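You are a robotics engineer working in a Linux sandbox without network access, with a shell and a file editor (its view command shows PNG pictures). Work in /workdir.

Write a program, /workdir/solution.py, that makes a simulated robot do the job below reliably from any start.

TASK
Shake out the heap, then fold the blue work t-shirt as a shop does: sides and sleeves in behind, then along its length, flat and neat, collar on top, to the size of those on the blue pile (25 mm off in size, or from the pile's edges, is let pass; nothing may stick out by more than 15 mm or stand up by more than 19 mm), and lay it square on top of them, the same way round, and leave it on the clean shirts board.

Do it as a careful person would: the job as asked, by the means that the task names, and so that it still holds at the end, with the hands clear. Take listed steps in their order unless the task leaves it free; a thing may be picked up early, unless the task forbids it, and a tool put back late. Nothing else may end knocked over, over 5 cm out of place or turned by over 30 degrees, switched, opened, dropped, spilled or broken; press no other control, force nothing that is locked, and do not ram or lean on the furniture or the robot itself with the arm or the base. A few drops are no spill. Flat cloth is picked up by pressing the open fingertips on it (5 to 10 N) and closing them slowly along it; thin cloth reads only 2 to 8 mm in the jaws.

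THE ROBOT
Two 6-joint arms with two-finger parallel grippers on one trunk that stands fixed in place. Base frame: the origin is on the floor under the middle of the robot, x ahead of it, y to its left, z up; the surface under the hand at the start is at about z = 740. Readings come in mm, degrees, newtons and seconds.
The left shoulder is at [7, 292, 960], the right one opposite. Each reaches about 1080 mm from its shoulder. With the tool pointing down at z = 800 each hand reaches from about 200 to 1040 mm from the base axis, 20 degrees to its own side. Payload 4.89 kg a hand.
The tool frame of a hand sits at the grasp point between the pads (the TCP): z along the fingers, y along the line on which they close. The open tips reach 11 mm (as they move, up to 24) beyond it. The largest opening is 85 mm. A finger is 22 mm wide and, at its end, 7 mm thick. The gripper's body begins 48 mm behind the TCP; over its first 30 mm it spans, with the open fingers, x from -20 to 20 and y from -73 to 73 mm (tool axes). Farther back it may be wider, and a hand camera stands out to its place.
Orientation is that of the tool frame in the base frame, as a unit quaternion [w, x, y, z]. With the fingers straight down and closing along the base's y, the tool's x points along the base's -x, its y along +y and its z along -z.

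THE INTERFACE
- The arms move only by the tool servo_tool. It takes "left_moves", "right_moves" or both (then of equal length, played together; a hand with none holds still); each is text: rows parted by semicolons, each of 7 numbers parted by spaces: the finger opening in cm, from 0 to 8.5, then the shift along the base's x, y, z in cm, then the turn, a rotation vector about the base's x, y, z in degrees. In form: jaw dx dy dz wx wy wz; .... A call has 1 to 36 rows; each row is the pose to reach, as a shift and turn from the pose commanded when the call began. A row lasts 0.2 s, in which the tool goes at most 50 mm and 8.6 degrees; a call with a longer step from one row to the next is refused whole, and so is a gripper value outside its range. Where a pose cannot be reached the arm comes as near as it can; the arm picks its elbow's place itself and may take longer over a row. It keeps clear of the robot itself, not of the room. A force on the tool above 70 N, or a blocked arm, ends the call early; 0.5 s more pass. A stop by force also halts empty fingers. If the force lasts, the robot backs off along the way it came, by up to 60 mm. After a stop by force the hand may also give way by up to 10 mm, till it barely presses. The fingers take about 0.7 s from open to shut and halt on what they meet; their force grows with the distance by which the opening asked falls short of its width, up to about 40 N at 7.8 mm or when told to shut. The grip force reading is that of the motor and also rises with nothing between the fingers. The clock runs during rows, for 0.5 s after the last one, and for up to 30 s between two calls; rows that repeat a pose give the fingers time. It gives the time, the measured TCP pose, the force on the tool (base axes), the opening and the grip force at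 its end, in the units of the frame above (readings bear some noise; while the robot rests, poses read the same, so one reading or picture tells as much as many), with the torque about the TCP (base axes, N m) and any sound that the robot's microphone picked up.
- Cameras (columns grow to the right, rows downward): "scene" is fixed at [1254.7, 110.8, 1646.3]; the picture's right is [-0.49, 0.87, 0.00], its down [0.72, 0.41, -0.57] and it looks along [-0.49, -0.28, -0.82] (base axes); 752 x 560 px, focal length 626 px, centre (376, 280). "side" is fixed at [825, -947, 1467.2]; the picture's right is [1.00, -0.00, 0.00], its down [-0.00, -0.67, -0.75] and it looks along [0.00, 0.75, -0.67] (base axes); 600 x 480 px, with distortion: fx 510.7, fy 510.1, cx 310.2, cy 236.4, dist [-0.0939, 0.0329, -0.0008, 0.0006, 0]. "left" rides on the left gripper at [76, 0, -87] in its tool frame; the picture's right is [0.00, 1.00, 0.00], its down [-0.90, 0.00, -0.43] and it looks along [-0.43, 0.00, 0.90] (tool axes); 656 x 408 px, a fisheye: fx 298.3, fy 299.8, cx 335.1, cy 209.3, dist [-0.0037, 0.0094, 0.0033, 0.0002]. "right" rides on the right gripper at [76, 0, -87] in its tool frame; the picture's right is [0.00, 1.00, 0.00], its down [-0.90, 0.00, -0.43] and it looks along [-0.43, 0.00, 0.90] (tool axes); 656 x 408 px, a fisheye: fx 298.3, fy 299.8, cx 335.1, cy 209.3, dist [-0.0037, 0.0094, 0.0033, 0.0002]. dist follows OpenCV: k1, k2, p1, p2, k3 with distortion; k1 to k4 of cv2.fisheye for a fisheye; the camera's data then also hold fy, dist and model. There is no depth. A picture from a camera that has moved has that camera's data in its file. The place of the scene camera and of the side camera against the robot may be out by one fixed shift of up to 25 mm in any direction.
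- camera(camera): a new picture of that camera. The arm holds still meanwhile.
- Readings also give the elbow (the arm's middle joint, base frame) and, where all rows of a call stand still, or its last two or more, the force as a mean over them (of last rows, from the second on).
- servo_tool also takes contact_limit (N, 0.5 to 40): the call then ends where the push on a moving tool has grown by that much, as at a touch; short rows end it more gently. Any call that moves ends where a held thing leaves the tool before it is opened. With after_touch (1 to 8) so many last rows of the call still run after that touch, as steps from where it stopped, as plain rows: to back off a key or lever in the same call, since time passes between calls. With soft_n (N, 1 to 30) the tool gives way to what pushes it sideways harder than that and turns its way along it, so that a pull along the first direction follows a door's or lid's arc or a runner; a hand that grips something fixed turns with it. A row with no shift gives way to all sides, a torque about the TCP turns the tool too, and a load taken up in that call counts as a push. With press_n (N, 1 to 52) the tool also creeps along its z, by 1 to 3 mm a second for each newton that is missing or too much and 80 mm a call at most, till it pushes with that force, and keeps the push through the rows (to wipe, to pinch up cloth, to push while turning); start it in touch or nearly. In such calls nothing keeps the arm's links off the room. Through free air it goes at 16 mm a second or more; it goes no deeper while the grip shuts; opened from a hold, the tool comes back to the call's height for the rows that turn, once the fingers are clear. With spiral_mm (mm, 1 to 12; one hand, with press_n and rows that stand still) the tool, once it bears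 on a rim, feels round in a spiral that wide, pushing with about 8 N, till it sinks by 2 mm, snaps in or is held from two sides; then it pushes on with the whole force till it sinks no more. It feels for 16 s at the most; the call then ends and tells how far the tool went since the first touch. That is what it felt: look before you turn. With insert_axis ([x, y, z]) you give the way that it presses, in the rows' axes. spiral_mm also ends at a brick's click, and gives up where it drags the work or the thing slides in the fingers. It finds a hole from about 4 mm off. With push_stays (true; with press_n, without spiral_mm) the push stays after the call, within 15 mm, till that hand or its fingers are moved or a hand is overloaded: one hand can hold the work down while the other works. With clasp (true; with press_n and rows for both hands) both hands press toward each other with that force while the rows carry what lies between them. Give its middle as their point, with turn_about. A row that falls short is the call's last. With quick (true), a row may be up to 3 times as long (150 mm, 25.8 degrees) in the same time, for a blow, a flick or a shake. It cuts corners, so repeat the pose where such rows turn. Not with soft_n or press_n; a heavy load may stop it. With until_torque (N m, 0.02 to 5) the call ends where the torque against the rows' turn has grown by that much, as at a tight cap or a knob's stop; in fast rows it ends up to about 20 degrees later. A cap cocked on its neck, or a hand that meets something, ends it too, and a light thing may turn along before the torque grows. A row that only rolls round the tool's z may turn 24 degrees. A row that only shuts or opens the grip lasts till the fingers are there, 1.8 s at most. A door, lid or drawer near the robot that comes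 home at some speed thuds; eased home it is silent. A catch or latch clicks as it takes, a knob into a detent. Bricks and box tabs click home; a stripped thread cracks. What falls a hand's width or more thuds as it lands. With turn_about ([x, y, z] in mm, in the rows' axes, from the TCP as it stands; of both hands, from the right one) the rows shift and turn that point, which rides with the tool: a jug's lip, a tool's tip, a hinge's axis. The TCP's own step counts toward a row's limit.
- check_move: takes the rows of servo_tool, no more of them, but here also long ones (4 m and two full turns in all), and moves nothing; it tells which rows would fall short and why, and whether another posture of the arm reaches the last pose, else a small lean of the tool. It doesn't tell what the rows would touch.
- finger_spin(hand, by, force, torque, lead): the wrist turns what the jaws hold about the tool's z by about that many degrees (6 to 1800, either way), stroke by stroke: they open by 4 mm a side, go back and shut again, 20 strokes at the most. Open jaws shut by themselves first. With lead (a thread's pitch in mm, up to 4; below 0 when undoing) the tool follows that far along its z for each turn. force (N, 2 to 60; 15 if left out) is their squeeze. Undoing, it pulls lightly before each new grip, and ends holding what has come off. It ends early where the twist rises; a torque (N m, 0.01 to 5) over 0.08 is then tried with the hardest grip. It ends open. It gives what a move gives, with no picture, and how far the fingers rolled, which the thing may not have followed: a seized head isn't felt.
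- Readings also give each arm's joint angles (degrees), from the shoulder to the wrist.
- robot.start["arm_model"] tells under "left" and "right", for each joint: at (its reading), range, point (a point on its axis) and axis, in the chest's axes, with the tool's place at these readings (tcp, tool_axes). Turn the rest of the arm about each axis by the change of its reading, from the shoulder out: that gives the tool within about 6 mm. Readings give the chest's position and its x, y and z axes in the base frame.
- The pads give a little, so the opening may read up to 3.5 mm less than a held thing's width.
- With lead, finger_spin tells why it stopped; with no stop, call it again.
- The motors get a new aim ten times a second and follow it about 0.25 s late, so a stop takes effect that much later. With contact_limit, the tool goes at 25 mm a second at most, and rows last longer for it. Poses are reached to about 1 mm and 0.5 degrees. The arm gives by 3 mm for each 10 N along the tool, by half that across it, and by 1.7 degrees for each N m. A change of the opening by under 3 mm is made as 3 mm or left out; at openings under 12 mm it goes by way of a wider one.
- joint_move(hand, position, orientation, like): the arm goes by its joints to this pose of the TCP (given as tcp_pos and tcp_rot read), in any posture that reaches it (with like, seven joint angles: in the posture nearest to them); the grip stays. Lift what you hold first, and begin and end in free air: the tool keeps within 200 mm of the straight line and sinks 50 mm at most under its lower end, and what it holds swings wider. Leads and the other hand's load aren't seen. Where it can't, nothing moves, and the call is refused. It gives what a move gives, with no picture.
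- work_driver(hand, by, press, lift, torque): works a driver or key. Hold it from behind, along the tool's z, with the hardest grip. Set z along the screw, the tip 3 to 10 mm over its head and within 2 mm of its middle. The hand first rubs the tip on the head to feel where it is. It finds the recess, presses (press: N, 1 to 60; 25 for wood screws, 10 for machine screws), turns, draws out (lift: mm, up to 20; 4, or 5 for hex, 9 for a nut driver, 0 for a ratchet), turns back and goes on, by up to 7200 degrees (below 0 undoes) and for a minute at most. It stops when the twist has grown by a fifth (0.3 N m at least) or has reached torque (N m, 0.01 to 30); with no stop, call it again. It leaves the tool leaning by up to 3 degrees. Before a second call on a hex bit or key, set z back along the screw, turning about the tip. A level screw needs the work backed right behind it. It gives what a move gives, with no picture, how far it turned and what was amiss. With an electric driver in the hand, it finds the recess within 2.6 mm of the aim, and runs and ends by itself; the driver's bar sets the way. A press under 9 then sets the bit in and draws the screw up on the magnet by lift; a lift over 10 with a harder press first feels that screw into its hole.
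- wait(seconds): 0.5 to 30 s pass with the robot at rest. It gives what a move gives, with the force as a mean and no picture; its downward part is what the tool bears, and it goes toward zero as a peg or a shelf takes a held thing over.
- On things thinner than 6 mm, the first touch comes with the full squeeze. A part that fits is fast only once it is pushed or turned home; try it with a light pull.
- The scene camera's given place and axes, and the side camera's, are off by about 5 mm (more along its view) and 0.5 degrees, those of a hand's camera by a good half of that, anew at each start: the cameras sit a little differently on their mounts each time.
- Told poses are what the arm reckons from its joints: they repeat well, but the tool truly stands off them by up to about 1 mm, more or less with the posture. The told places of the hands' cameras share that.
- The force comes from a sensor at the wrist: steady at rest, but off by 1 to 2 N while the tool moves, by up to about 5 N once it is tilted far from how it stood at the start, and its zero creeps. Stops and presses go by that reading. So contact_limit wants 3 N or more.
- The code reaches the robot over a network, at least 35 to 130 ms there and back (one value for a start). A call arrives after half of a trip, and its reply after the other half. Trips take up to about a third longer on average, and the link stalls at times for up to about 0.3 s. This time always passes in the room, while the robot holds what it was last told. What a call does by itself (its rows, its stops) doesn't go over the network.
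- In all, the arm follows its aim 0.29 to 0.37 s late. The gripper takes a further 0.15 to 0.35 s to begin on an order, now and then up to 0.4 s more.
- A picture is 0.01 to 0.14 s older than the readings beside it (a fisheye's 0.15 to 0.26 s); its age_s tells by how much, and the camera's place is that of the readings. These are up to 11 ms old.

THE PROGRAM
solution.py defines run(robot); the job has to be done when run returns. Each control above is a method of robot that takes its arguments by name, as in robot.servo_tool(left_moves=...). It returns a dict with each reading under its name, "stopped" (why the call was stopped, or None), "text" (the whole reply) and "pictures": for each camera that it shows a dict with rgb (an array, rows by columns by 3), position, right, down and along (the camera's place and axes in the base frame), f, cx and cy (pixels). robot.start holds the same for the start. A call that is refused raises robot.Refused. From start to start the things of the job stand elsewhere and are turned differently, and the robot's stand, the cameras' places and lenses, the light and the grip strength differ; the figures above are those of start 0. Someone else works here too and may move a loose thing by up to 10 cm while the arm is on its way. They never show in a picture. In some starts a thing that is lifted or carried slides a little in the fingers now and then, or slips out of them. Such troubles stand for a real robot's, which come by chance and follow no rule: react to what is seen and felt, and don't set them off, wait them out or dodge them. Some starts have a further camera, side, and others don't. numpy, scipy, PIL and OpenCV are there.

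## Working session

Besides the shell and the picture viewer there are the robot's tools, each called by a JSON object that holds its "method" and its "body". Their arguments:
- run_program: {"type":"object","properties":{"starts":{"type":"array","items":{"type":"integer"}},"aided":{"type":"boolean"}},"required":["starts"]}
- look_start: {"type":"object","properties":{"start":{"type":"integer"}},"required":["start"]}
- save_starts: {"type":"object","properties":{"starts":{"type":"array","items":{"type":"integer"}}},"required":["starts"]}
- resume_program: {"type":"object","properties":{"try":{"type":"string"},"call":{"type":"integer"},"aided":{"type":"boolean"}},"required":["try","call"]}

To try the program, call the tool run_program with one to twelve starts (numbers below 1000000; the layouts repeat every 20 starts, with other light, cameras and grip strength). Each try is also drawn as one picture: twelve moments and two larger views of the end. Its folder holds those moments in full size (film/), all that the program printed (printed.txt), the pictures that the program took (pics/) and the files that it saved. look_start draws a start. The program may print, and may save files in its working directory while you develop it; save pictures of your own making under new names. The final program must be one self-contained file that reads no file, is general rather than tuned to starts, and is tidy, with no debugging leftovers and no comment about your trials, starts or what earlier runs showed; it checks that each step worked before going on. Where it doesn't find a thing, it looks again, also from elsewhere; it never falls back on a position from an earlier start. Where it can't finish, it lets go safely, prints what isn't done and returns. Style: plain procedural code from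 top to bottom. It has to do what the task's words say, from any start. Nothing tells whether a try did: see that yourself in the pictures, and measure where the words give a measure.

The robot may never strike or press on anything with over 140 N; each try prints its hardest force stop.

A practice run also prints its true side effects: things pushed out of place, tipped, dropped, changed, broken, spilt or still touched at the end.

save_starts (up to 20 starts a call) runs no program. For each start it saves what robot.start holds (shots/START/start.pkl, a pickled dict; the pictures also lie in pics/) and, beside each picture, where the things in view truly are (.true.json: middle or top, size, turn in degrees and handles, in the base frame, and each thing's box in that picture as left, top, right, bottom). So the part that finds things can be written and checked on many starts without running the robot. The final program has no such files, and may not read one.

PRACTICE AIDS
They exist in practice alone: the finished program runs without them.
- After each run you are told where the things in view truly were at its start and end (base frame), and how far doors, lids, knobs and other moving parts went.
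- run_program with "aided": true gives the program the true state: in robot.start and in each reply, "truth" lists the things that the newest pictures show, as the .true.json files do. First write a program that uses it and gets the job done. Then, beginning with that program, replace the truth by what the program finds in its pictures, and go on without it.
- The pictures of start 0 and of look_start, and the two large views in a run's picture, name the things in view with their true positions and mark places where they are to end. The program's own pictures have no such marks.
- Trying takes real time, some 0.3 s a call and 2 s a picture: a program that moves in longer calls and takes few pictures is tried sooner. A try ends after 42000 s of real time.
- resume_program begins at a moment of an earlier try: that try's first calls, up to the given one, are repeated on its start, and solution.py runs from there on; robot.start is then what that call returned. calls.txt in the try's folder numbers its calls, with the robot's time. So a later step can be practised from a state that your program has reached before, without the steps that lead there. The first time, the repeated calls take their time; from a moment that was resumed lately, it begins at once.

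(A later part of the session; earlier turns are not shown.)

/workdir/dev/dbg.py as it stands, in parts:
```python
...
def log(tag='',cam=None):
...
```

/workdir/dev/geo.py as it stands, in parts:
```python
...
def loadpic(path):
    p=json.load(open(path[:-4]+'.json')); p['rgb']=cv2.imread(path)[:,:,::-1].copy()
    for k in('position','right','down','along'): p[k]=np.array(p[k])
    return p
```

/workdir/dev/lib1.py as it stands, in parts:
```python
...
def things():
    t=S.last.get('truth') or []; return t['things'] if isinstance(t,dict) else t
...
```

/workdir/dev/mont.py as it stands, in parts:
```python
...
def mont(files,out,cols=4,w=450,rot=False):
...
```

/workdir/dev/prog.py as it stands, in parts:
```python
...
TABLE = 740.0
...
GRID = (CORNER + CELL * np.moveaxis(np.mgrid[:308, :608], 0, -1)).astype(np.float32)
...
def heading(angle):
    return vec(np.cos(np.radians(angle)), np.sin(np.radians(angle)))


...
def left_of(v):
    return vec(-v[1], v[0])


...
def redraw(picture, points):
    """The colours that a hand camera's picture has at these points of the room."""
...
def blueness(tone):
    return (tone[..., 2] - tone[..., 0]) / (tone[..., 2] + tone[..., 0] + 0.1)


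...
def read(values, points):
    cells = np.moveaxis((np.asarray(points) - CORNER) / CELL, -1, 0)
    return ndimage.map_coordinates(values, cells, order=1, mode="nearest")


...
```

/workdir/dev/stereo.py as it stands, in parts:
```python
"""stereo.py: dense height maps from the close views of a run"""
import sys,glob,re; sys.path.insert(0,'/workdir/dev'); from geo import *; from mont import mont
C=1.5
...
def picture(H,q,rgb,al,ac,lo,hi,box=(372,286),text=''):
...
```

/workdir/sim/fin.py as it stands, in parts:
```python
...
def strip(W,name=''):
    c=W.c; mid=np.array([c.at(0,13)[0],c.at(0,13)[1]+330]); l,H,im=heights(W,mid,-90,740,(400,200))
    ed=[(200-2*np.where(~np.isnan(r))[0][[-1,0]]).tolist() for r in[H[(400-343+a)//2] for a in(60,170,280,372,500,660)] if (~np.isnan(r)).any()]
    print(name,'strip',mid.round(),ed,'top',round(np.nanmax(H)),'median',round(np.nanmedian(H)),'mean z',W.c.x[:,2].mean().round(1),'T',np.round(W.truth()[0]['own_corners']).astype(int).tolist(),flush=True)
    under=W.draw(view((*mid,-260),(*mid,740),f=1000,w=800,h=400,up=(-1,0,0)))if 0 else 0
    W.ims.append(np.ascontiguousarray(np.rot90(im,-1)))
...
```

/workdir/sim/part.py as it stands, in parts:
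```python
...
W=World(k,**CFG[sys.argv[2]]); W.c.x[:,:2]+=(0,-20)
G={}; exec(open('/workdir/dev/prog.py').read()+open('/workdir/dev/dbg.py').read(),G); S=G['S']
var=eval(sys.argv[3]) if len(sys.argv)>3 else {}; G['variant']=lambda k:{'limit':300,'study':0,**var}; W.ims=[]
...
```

View /workdir/v/a.png

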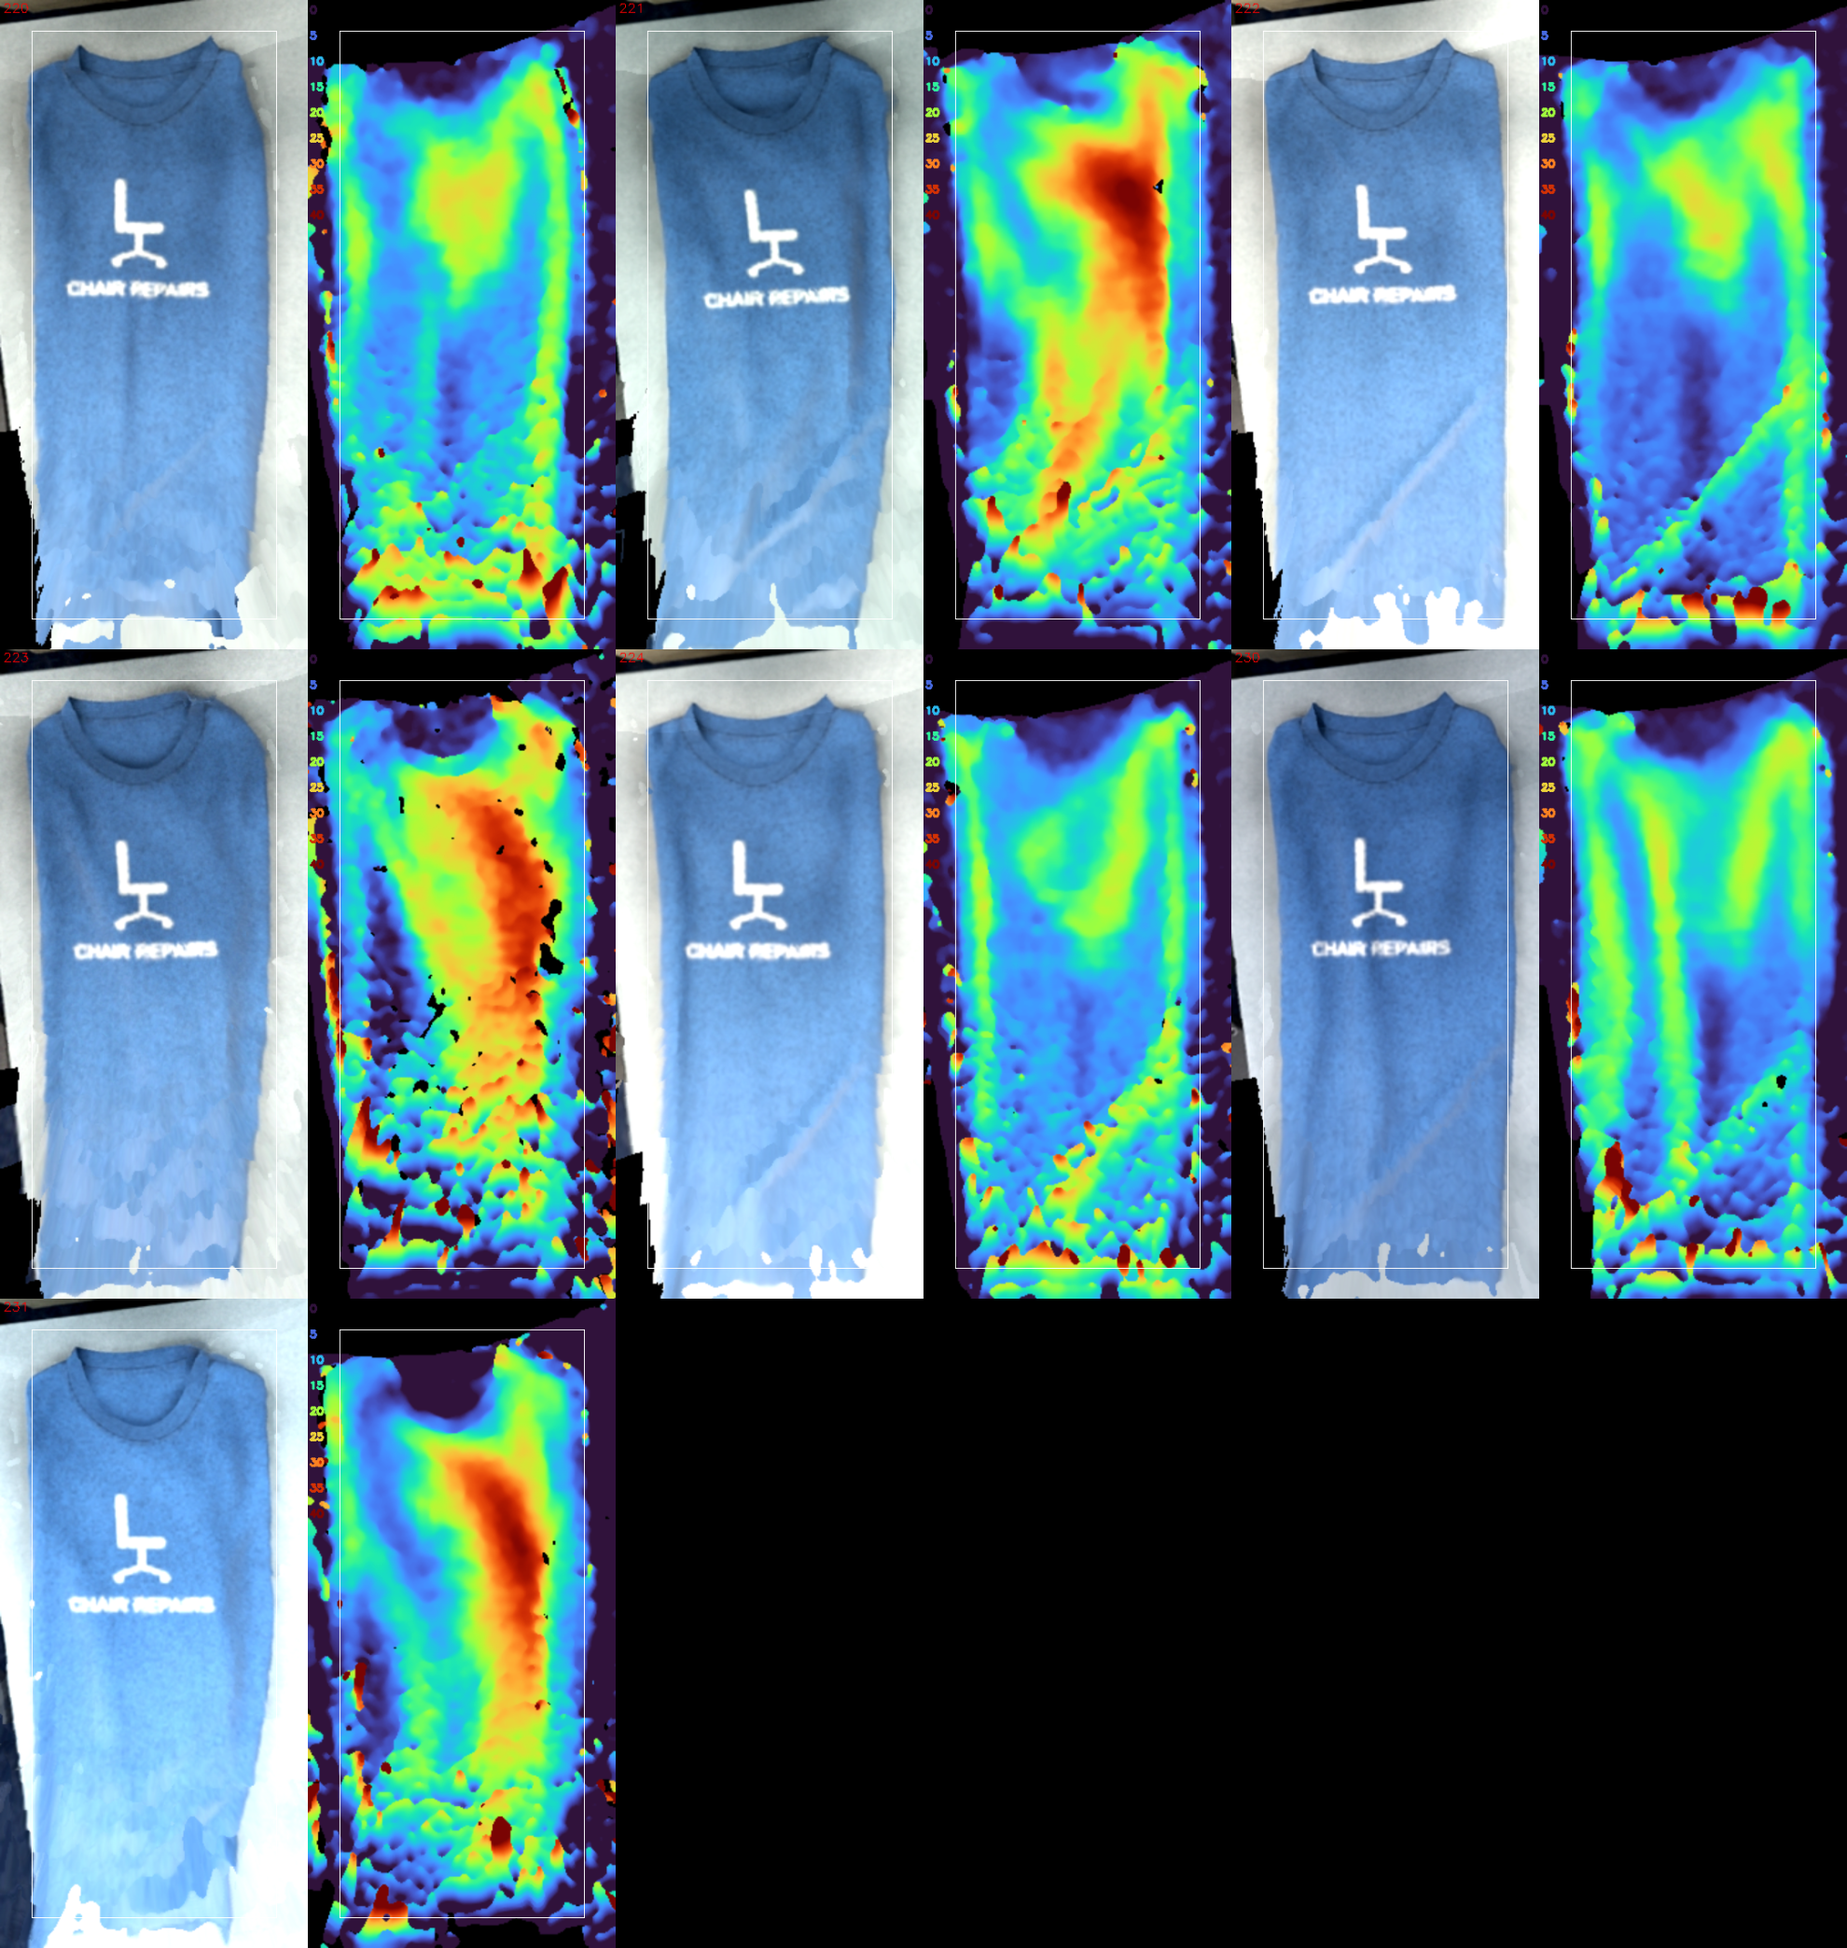

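```bash
cd /workdir; cat dev/geo.py | head -30; cat > /tmp/c1.py <<'E'
import sys,glob,re; sys.path.insert(0,'/workdir/dev'); from geo import *; from mont import mont
G={}; exec(open('/workdir/dev/prog.py').read(),G); GRID=G['GRID']
def white(p):
    m=G['redraw'](p,np.dstack([GRID,np.full(GRID.shape[:2],740,np.float32)]))[50::4,::4].reshape(-1,3); lo=m.min(1); return np.median(m[lo>.8*np.percentile(lo[lo>0],85)],axis=0)
ims=[]
for d in sorted(glob.glob('/workdir/runs/01[123]_*')):
    W={}; out=[]
    for f in sorted(glob.glob(d+'/pics/*t.png')):
        if f.split('/')[-1][:3]=='000': continue
        p=loadpic(f); h=f.split('_')[-1][:-4]
        if p['along'][2]<-.6:
            if h not in W: W[h]=white(p)
        elif h in W and len(out)<1 and p['along'][2]>-.1:
            t=(p['rgb'][20:260,150:520]/W[h]).reshape(-1,3); g=t[:,1]; bl=(t[:,2]-t[:,0])/(t[:,2]+t[:,0]+.02)
            c=t[(g<.6)&(bl>.15)]; out.append((h[0],W[h].round().tolist(),'bg',np.median(t[g>.65],axis=0).round(2).tolist(),'cloth',np.median(c,axis=0).round(2).tolist(),np.percentile(c[:,1],[5,98]).round(2).tolist()))
            ims.append(np.uint8(np.clip((p['rgb']/W[h])[...,::-1]**.7*170,0,255))); cv2.putText(ims[-1],d[-3:],(5,40),0,1.3,(0,0,255),2)
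    if out: print(d[-12:],*out[0])
mont(ims,'/workdir/v/a.png',6,260)
E
python3 /tmp/c1.py
```

```text
import numpy as np, cv2, pickle, json
def project(p, P):
    P=np.asarray(P,float); d=P-np.asarray(p['position'])
    x=d@np.asarray(p['right']); y=d@np.asarray(p['down']); z=d@np.asarray(p['along'])
    f=p['f']; fy=p.get('fy',f); k=p.get('dist')
    if p.get('model')=='fisheye':
        r=np.hypot(x,y)+1e-9; t=np.arctan2(r,z); t2=t*t
        td=t*(1+t2*(k[0]+t2*(k[1]+t2*(k[2]+t2*k[3]))))
        u=x/r*td; v=y/r*td; ok=t<1.2
    else:
        zz=np.maximum(z,1e-6); u=x/zz; v=y/zz; ok=(z>1)&(u*u+v*v<1.2)
        if k is not None:
            r2=u*u+v*v; g=1+r2*(k[0]+r2*(k[1]+r2*k[4]))
            u,v=u*g+2*k[2]*u*v+k[3]*(r2+2*u*u), v*g+k[2]*(r2+2*v*v)+2*k[3]*u*v
    return np.stack([p['cx']+f*u,p['cy']+fy*v],-1),ok
def top(p,z=740,x0=400,x1=1500,y0=-1000,y1=1100,s=2.0):
    xs=np.arange(x1,x0,-s); ys=np.arange(y1,y0,-s)
    X,Y=np.meshgrid(xs,ys,indexing='ij')
    uv,ok=project(p,np.stack([X,Y,np.full_like(X,z)],-1))
    uv[~ok]=-10
    return cv2.remap(p['rgb'],uv[...,0].astype(np.float32),uv[...,1].astype(np.float32),cv2.INTER_LINEAR)
def grid(im,x1=1500,y1=1100,s=2.0,step=100):
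    im=np.ascontiguousarray(im)
    for x in range(int(x1//step*step),-500,-step):
        r=int((x1-x)/s)
        if r<im.shape[0]:
            cv2.line(im,(0,r),(8,r),(255,255,0),1); cv2.putText(im,str(x),(10,r+4),0,.35,(255,255,0),1)
    for y in range(int(y1//step*step),-1500,-step):
        c=int((y1-y)/s)
        if c<im.shape[1]:
011_start100 r [196.0, 209.0, 207.0] bg [1.2100000381469727, 1.190000057220459, 1.2100000381469727] cloth [0.11999999731779099, 0.18000000715255737, 0.25999999046325684] [0.07, 0.33]
011_start103 r [232.0, 241.0, 238.0] bg [1.100000023841858, 1.059999942779541, 1.0700000524520874] cloth [0.11999999731779099, 0.17000000178813934, 0.25] [0.07, 0.33]
011_start104 r [196.0, 206.0, 203.0] bg [1.1100000143051147, 1.1200000047683716, 1.1399999856948853] cloth [0.10000000149011612, 0.15000000596046448, 0.2199999988079071] [0.05, 0.31]
011_start109 r [208.0, 234.0, 242.0] bg [1.0299999713897705, 1.0399999618530273, 1.0499999523162842] cloth [0.14000000059604645, 0.1899999976158142, 0.25] [0.05, 0.37]
011_start112 r [208.0, 214.0, 211.0] bg [0.9900000095367432, 1.0099999904632568, 1.0499999523162842] cloth [0.07999999821186066, 0.12999999523162842, 0.1899999976158142] [0.04, 0.28]
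011_start113 r [226.0, 230.0, 224.0] bg [1.1200000047683716, 1.100000023841858, 1.1299999952316284] cloth [0.10999999940395355, 0.1599999964237213, 0.23000000417232513] [0.07, 0.34]
011_start114 r [189.0, 200.0, 204.0] bg [1.190000057220459, 1.190000057220459, 1.2000000476837158] cloth [0.10999999940395355, 0.17000000178813934, 0.25] [0.07, 0.33]
011_start115 r [151.0, 162.0, 168.0] bg [1.2999999523162842, 1.309999942779541, 1.350000023841858] cloth [0.14000000059604645, 0.20000000298023224, 0.28999999165534973] [0.07, 0.51]
011_start116 r [231.0, 235.0, 225.0] bg [0.9599999785423279, 0.9900000095367432, 1.0299999713897705] cloth [0.07999999821186066, 0.11999999731779099, 0.18000000715255737] [0.04, 0.26]
011_start117 r [170.0, 177.0, 177.0] bg [1.2899999618530273, 1.3200000524520874, 1.3600000143051147] cloth [0.10999999940395355, 0.18000000715255737, 0.25999999046325684] [0.06, 0.35]
011_start118 r [194.0, 207.0, 210.0] bg [1.0099999904632568, 1.0199999809265137, 1.0399999618530273] cloth [0.10999999940395355, 0.1599999964237213, 0.23000000417232513] [0.08, 0.32]
011_start119 r [189.0, 196.0, 199.0] bg [1.0800000429153442, 1.1200000047683716, 1.149999976158142] cloth [0.14000000059604645, 0.20000000298023224, 0.27000001072883606] [0.06, 0.37]
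013_start220 l [165.0, 172.0, 168.0] bg [1.1200000047683716, 1.1399999856948853, 1.190000057220459] cloth [0.14000000059604645, 0.20000000298023224, 0.2800000011920929] [0.05, 0.49]
013_start221 l [155.0, 168.0, 164.0] bg [1.1299999952316284, 1.149999976158142, 1.2000000476837158] cloth [0.10999999940395355, 0.17000000178813934, 0.25] [0.06, 0.51]
013_start222 l [214.0, 218.0, 212.0] bg [0.8500000238418579, 0.8700000047683716, 0.8999999761581421] cloth [0.09000000357627869, 0.12999999523162842, 0.18000000715255737] [0.03, 0.32]
013_start223 l [167.0, 173.0, 172.0] bg [1.0499999523162842, 1.0800000429153442, 1.1200000047683716] cloth [0.12999999523162842, 0.18000000715255737, 0.25999999046325684] [0.04, 0.46]
013_start224 l [199.0, 205.0, 201.0] bg [0.8399999737739563, 0.8600000143051147, 0.9100000262260437] cloth [0.10000000149011612, 0.14000000059604645, 0.1899999976158142] [0.04, 0.37]
013_start225 l [194.0, 199.0, 192.0] bg [0.8799999952316284, 0.9100000262260437, 0.949999988079071] cloth [0.10000000149011612, 0.15000000596046448, 0.20000000298023224] [0.06, 0.43]
013_start226 l [129.0, 159.0, 174.0] bg [1.0800000429153442, 1.090000033378601, 1.1399999856948853] cloth [0.17000000178813934, 0.25999999046325684, 0.36000001430511475] [0.08, 0.46]
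013_start228 l [180.0, 184.0, 178.0] bg [0.9800000190734863, 1.0099999904632568, 1.0399999618530273] cloth [0.12999999523162842, 0.1899999976158142, 0.27000001072883606] [0.09, 0.34]
013_start229 l [230.0, 218.0, 213.0] bg [0.8700000047683716, 0.8999999761581421, 0.9300000071525574] cloth [0.1599999964237213, 0.20999999344348907, 0.28999999165534973] [0.04, 0.42]
013_start230 l [171.0, 179.0, 186.0] bg [0.9200000166893005, 0.9399999976158142, 0.9800000190734863] cloth [0.11999999731779099, 0.17000000178813934, 0.23999999463558197] [0.03, 0.38]
013_start231 l [205.0, 226.0, 235.0] bg [0.8199999928474426, 0.8399999737739563, 0.8700000047683716] cloth [0.09000000357627869, 0.12999999523162842, 0.18000000715255737] [0.03, 0.39]
013_start232 l [200.0, 225.0, 235.0] bg [0.8700000047683716, 0.8999999761581421, 0.9399999976158142] cloth [0.12999999523162842, 0.17000000178813934, 0.23000000417232513] [0.04, 0.37]
```

View /workdir/v/a.png

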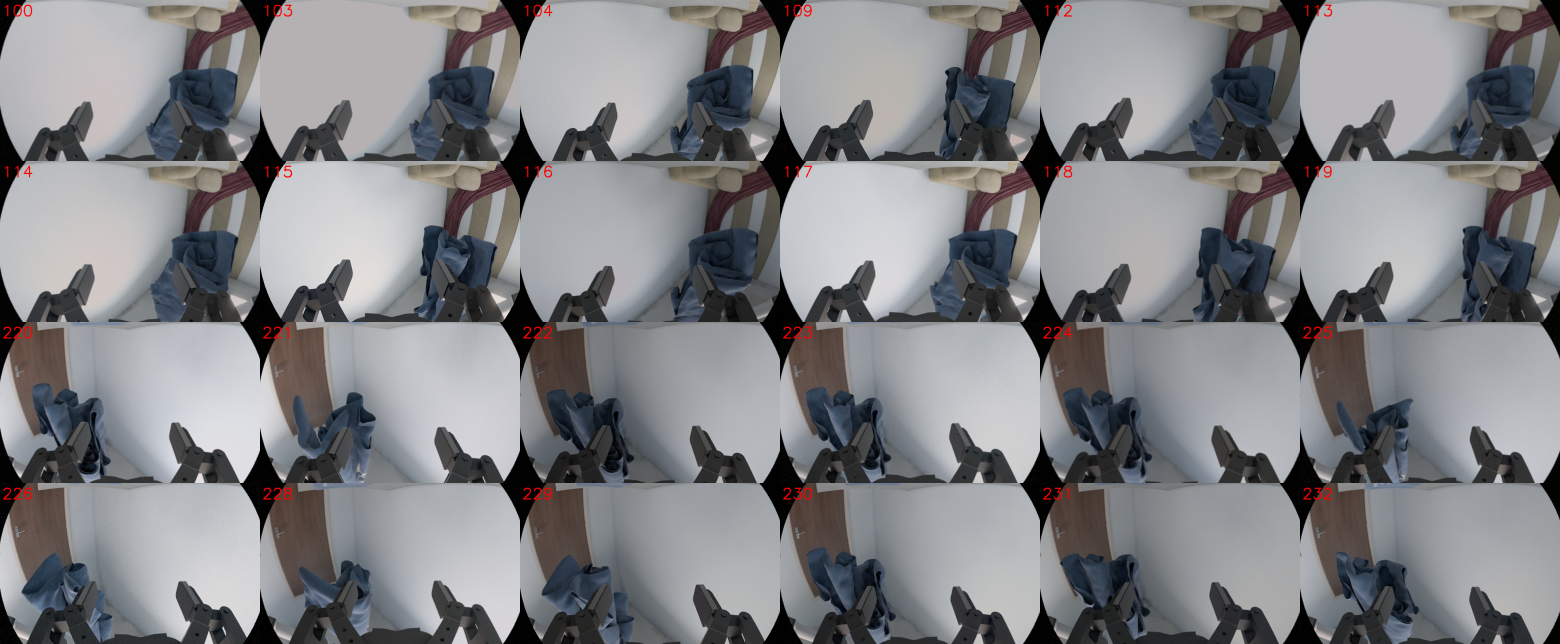

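```bash
cd /workdir; cp dev/prog.py dev/prog_013.py; cat > /tmp/new1.py <<'E'
def relative(rgb):
    """Colours taken relative to the bright, plain table or wall behind things."""
    some = rgb[::4, ::4].reshape(-1, 3)
    light = some.min(axis=1)
    return rgb / np.maximum(np.median(some[light >= 0.75 * np.percentile(light, 90)], axis=0), 1)


def blur(values, radius):
    return cv2.GaussianBlur(values, (0, 0), radius)


def weave(picture):
    """A picture of the fine grain of things, and of where the dark fingers do not hide them."""
    tone = relative(np.float32(picture["rgb"]))
    grey = np.log(tone.mean(axis=-1) + 0.04)
    clear = cv2.erode(np.float32((blur(blueness(tone), 1) > 0.1) | (tone[..., 1] > 0.6)), np.ones((5, 5)))
    grain = np.tanh((blur(grey, 0.7) - blur(grey, 3)) / 0.015)
    return {**picture, "rgb": np.dstack([grain * clear, clear])}


def relief(pictures, middle, yaw, size, levels):
    """The heights over the table within a rectangle, wherever the pictures agree on one."""
    along, across = np.meshgrid(*(np.arange(-side / 2, side / 2, 1.5) for side in size), indexing="ij")
    plane = middle + along[..., None] * heading(yaw) + across[..., None] * left_of(heading(yaw))
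    weaves = [weave(picture) for picture in pictures]
    agreement = []
    for level in levels:
        points = np.dstack([plane, np.full(along.shape, TABLE + level)])
        grain, clear = np.moveaxis([redraw(picture, points) for picture in weaves], -1, 0)
        count = clear.sum(axis=0)
        agreement.append(blur(grain.sum(axis=0) ** 2 - (grain ** 2).sum(axis=0), 5)
                         / (blur((count - 1).clip(0) * (grain ** 2).sum(axis=0), 5) + 0.1))
    heights = ndimage.median_filter(levels[np.argmax(agreement, axis=0)], 9)
    return np.where(np.max(agreement, axis=0) > Q, heights, np.nan)
E
cat > /tmp/c2.py <<'E'
import sys,glob,re,time; sys.path.insert(0,'/workdir/dev'); from geo import *; from mont import mont
O={}; exec(open('/workdir/dev/prog.py').read(),O); G={}; exec(open('/workdir/dev/prog.py').read()+open('/tmp/new1.py').read(),G)
for g in(O,G): g['glance']=lambda *a:0; g['Q']=.3
if 'tips' in sys.argv:
  n=0
  for d in sorted(glob.glob('/workdir/runs/01[13]_*')):
    for f in sorted(glob.glob(d+'/pics/*t.png')):
        p=loadpic(f)
        if p['along'][2]<-.1 or '000_' in f: continue
        ax=np.array([640,-90. if 'left' in f else 90.]); r=[]
        for g in(O,G):
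            try: r.append(g['lowest_in'](p,ax))
            except Exception as e: r.append(None)
        n+=1
        if (r[0] is None)!=(r[1] is None) or r[0] is not None and np.linalg.norm(r[0]-r[1])>6: print(f[14:],[None if x is None else x.round().tolist() for x in r])
  print(n)
if 'pile' in sys.argv:
  for d in sorted(glob.glob('/workdir/runs/013_*')):
    m=[l for l in open(d+'/log.txt') if l.strip().startswith('pile')][4]; v=[float(x) for x in re.findall(r'-?[\d.]+',m)]
    P=[loadpic(f'{d}/pics/00{k}_right.png') for k in(4,6)]; t=time.time(); H=G['relief'](P,np.array(v[1:3]),v[3],(280,200),np.arange(10,90,2.))
    T=G['relief'](P,np.array(v[1:3])+(-40,270),0,(200,120),np.arange(-20,30,2.))
    print(d[-3:],round(v[0]),'valid',np.isfinite(H).mean().round(2),np.nanpercentile(H,[10,50,90]),'table',np.isfinite(T).mean().round(2),np.nanmedian(T),round(time.time()-t,1))
def pic(H,lo,hi):
    im=cv2.applyColorMap(np.uint8(np.clip((np.nan_to_num(H)-lo)/(hi-lo),0,1)*255),cv2.COLORMAP_TURBO); im[np.isnan(H)]=0; return im[::-1,::-1].copy()
if 'strip' in sys.argv:
  ims=[]
  for s in (220,221,222,223,224,230,231):
    f=sorted(glob.glob(f'/workdir/runs/013_start{s}/pics/*_left.png'))[-5:-1]; t=time.time()
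    H=G['relief']([loadpic(x) for x in f],np.array([783,510.]),83,(330,240),np.arange(-6,60,2.)); ims.append(pic(H,0,40))
    print(s,np.isfinite(H).mean().round(2),np.nanpercentile(H,[5,10,25,50,95,98,99,99.8]),round(time.time()-t,1))
  R={220:((688.5,-174.9),82,(203,205,207,209)),221:((708.9,-171.5),83.9,(189,191,193,195)),223:((695,-175),82,(146,148,150,152)),224:((708.6,-177),83,(153,155,157,159)),231:((675,-179),81,(146,148,150,152))}
  for s,(m,y,n) in R.items():
    H=G['relief']([loadpic(f'/workdir/runs/013_start{s}/pics/{k}_right.png') for k in n],np.array(m),y,(350,260),np.arange(36,116,2.)); ims.append(pic(H,45,95))
    print(s,np.isfinite(H).mean().round(2),np.nanpercentile(H,[5,10,25,50,95,98,99,99.8]))
  mont(ims,'/workdir/v/a.png',7,170)
E
python3 /tmp/c2.py tips pile strip 2>&1 | grep -v Warn
```

```text
011_start100/pics/048_left.png [[601.0, -141.0, 961.0], [600.0, -143.0, 954.0]]
011_start103/pics/048_left.png [[629.0, -106.0, 987.0], [597.0, -153.0, 967.0]]
011_start109/pics/022_right.png [[649.0, 89.0, 1059.0], [616.0, 92.0, 1057.0]]
011_start112/pics/048_left.png [[595.0, -158.0, 959.0], [595.0, -158.0, 947.0]]
011_start113/pics/125_right.png [[698.0, 87.0, 888.0], [690.0, 87.0, 888.0]]
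011_start113/pics/127_right.png [[698.0, 87.0, 888.0], [690.0, 87.0, 888.0]]
011_start113/pics/129_right.png [[700.0, 87.0, 939.0], [690.0, 88.0, 936.0]]
011_start113/pics/131_right.png [[698.0, 87.0, 936.0], [689.0, 88.0, 936.0]]
011_start116/pics/048_left.png [[625.0, -119.0, 978.0], [592.0, -184.0, 964.0]]
011_start118/pics/020_right.png [[668.0, 88.0, 1059.0], [724.0, 85.0, 1059.0]]
011_start119/pics/053_left.png [[634.0, -101.0, 1043.0], [605.0, -156.0, 1031.0]]
013_start226/pics/019_left.png [None, [622.0, -91.0, 1046.0]]
013_start226/pics/040_left.png [None, [676.0, -87.0, 1041.0]]
013_start226/pics/060_left.png [None, [611.0, -92.0, 1039.0]]
013_start226/pics/081_left.png [None, [569.0, -95.0, 1041.0]]
013_start228/pics/024_left.png [[644.0, -85.0, 1067.0], [600.0, -146.0, 1060.0]]
343
Traceback (most recent call last):
  File "/tmp/c2.py", line 20, in <module>
    P=[loadpic(f'{d}/pics/00{k}_right.png') for k in(4,6)]; t=time.time(); H=G['relief'](P,np.array(v[1:3]),v[3],(280,200),np.arange(10,90,2.))
       ~~~~~~~^^^^^^^^^^^^^^^^^^^^^^^^^^^^^
  File "/workdir/dev/geo.py", line 34, in loadpic
    p=json.load(open(path[:-4]+'.json')); p['rgb']=cv2.imread(path)[:,:,::-1].copy()
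                ~~~~^^^^^^^^^^^^^^^^^^^
FileNotFoundError: [Errno 2] No such file or directory: '/workdir/runs/013_start220/pics/006_right.json'
```

View /workdir/v/a.png

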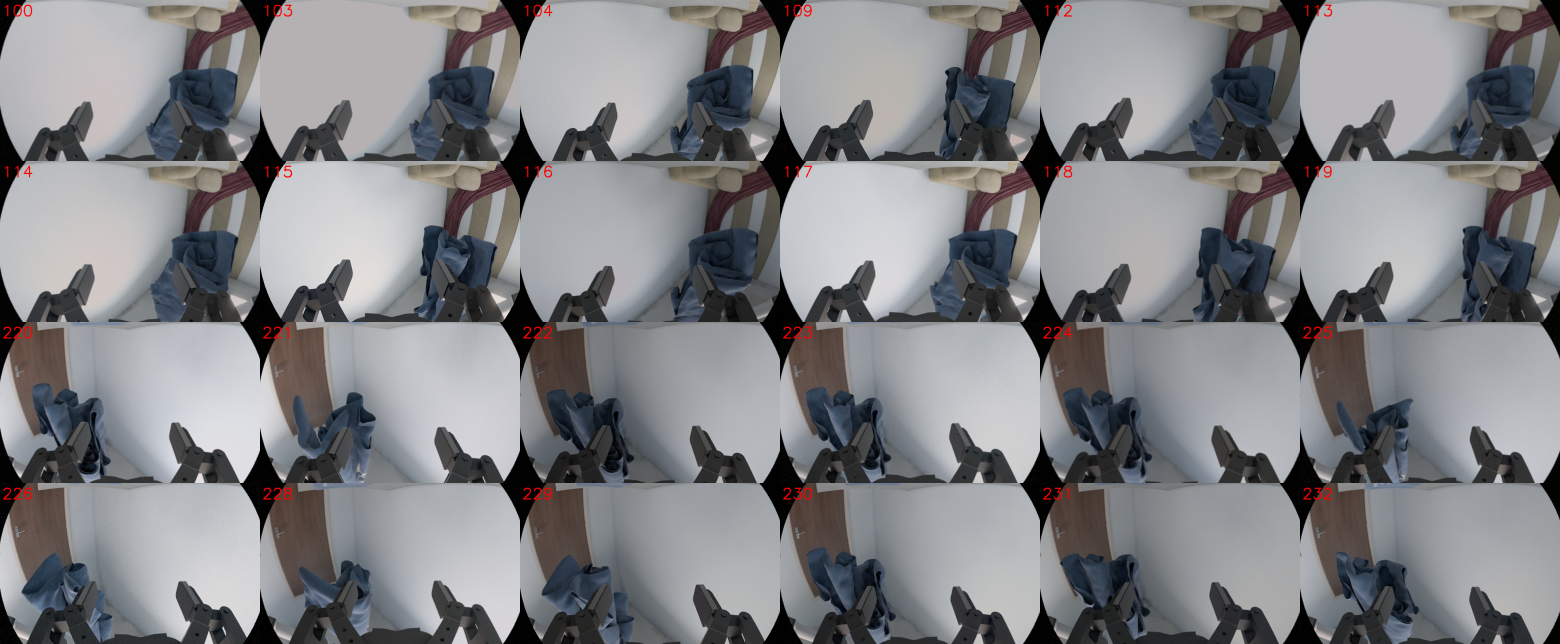

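```bash
cd /workdir; ls runs/013_start220/pics | grep png | head -12 | tr '\n' ' '; sed -i "s#P=\[loadpic(f'{d}/pics/00{k}_right.png') for k in(4,6)\]#P=[loadpic(f) for f in [f for f in sorted(glob.glob(d+'/pics/*_right.png')) if abs(loadpic(f)['right'][0])>.9][:2]]#" /tmp/c2.py; python3 /tmp/c2.py pile strip 2>&1 | grep -v Warn
cat > /tmp/c3.py <<'E'
exec(open('/tmp/c2.py').read().split("if 'tips'")[0]); ims=[]
def glance(tone,found):
    im=np.ascontiguousarray(np.clip(tone[...,::-1]**.6*220,0,255).astype(np.uint8))
    for f in found: cv2.drawContours(im,cv2.findContours(np.uint8(f),cv2.RETR_EXTERNAL,cv2.CHAIN_APPROX_NONE)[0],-1,(0,255,255),1)
    ims.append(im[::-1,::-1].copy())
for g in(O,G):
  g['glance']=glance
  for f in '011_start100/pics/048_left 011_start103/pics/048_left 011_start116/pics/048_left 011_start119/pics/053_left 013_start228/pics/024_left 011_start118/pics/020_right 011_start113/pics/125_right'.split():
    g['lowest_in'](loadpic(f'/workdir/runs/{f}.png'),np.array([640,-90. if 'left' in f else 90.]))
mont(ims,'/workdir/v/b.png',7,170); a,b=cv2.imread('/workdir/v/a.png'),cv2.imread('/workdir/v/b.png'); cv2.imwrite('/workdir/v/b.png',np.vstack([a,b]))
E
python3 /tmp/c3.py && echo ok
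```

```text
000_left.png 000_right.png 000_scene.png 000_side.png 002_right.png 004_right.png 007_right.png 009_left.png 010_right.png 019_left.png 022_left.png 024_left.png 220 26 valid 0.99 [20. 30. 40.] table 0.81 -4.0 0.3
221 25 valid 1.0 [32. 36. 40.] table 0.96 -4.0 0.2
222 26 valid 1.0 [24. 30. 36.] table 0.87 -2.0 0.2
223 39 valid 1.0 [40. 44. 48.] table 1.0 6.0 0.3
224 38 valid 1.0 [34. 40. 44.] table 1.0 0.0 0.2
225 25 valid 1.0 [26. 32. 38.] table 0.84 -4.0 0.2
226 21 valid 1.0 [22. 26. 32.] table 0.79 -10.0 0.3
228 32 valid 1.0 [36. 40. 46.] table 0.99 -4.0 0.3
229 26 valid 0.99 [28. 34. 40.] table 0.75 -10.0 0.3
230 33 valid 1.0 [36. 42. 44.] table 1.0 2.0 0.3
231 35 valid 1.0 [38. 44. 48.] table 1.0 4.0 0.3
232 38 valid 1.0 [38. 44. 48.] table 0.88 2.0 0.3
220 1.0 [10. 10. 12. 16. 26. 26. 28. 28.] 0.5
221 1.0 [16. 18. 22. 28. 44. 48. 48. 48.] 0.5
222 1.0 [ 8. 10. 12. 16. 26. 26. 26. 28.] 0.5
223 0.94 [ 2.  6. 14. 22. 36. 36. 36. 36.] 0.5
224 1.0 [10. 12. 12. 16. 24. 24. 26. 26.] 0.5
230 1.0 [ 4.  6.  8. 12. 18. 20. 20. 20.] 0.5
231 0.99 [ 0.  4.  6. 12. 32. 34. 36. 36.] 0.4
220 0.93 [ 50.  54.  60.  66.  76.  78.  78. 104.]
221 0.93 [ 48.  52.  62.  72.  88.  88.  90. 104.]
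223 0.95 [ 54.  60.  66.  74.  98. 100. 100. 108.]
224 0.96 [54. 60. 68. 70. 80. 84. 84. 88.]
231 0.95 [ 50.  56.  64.  70.  96.  98. 100. 112.]
ok
```

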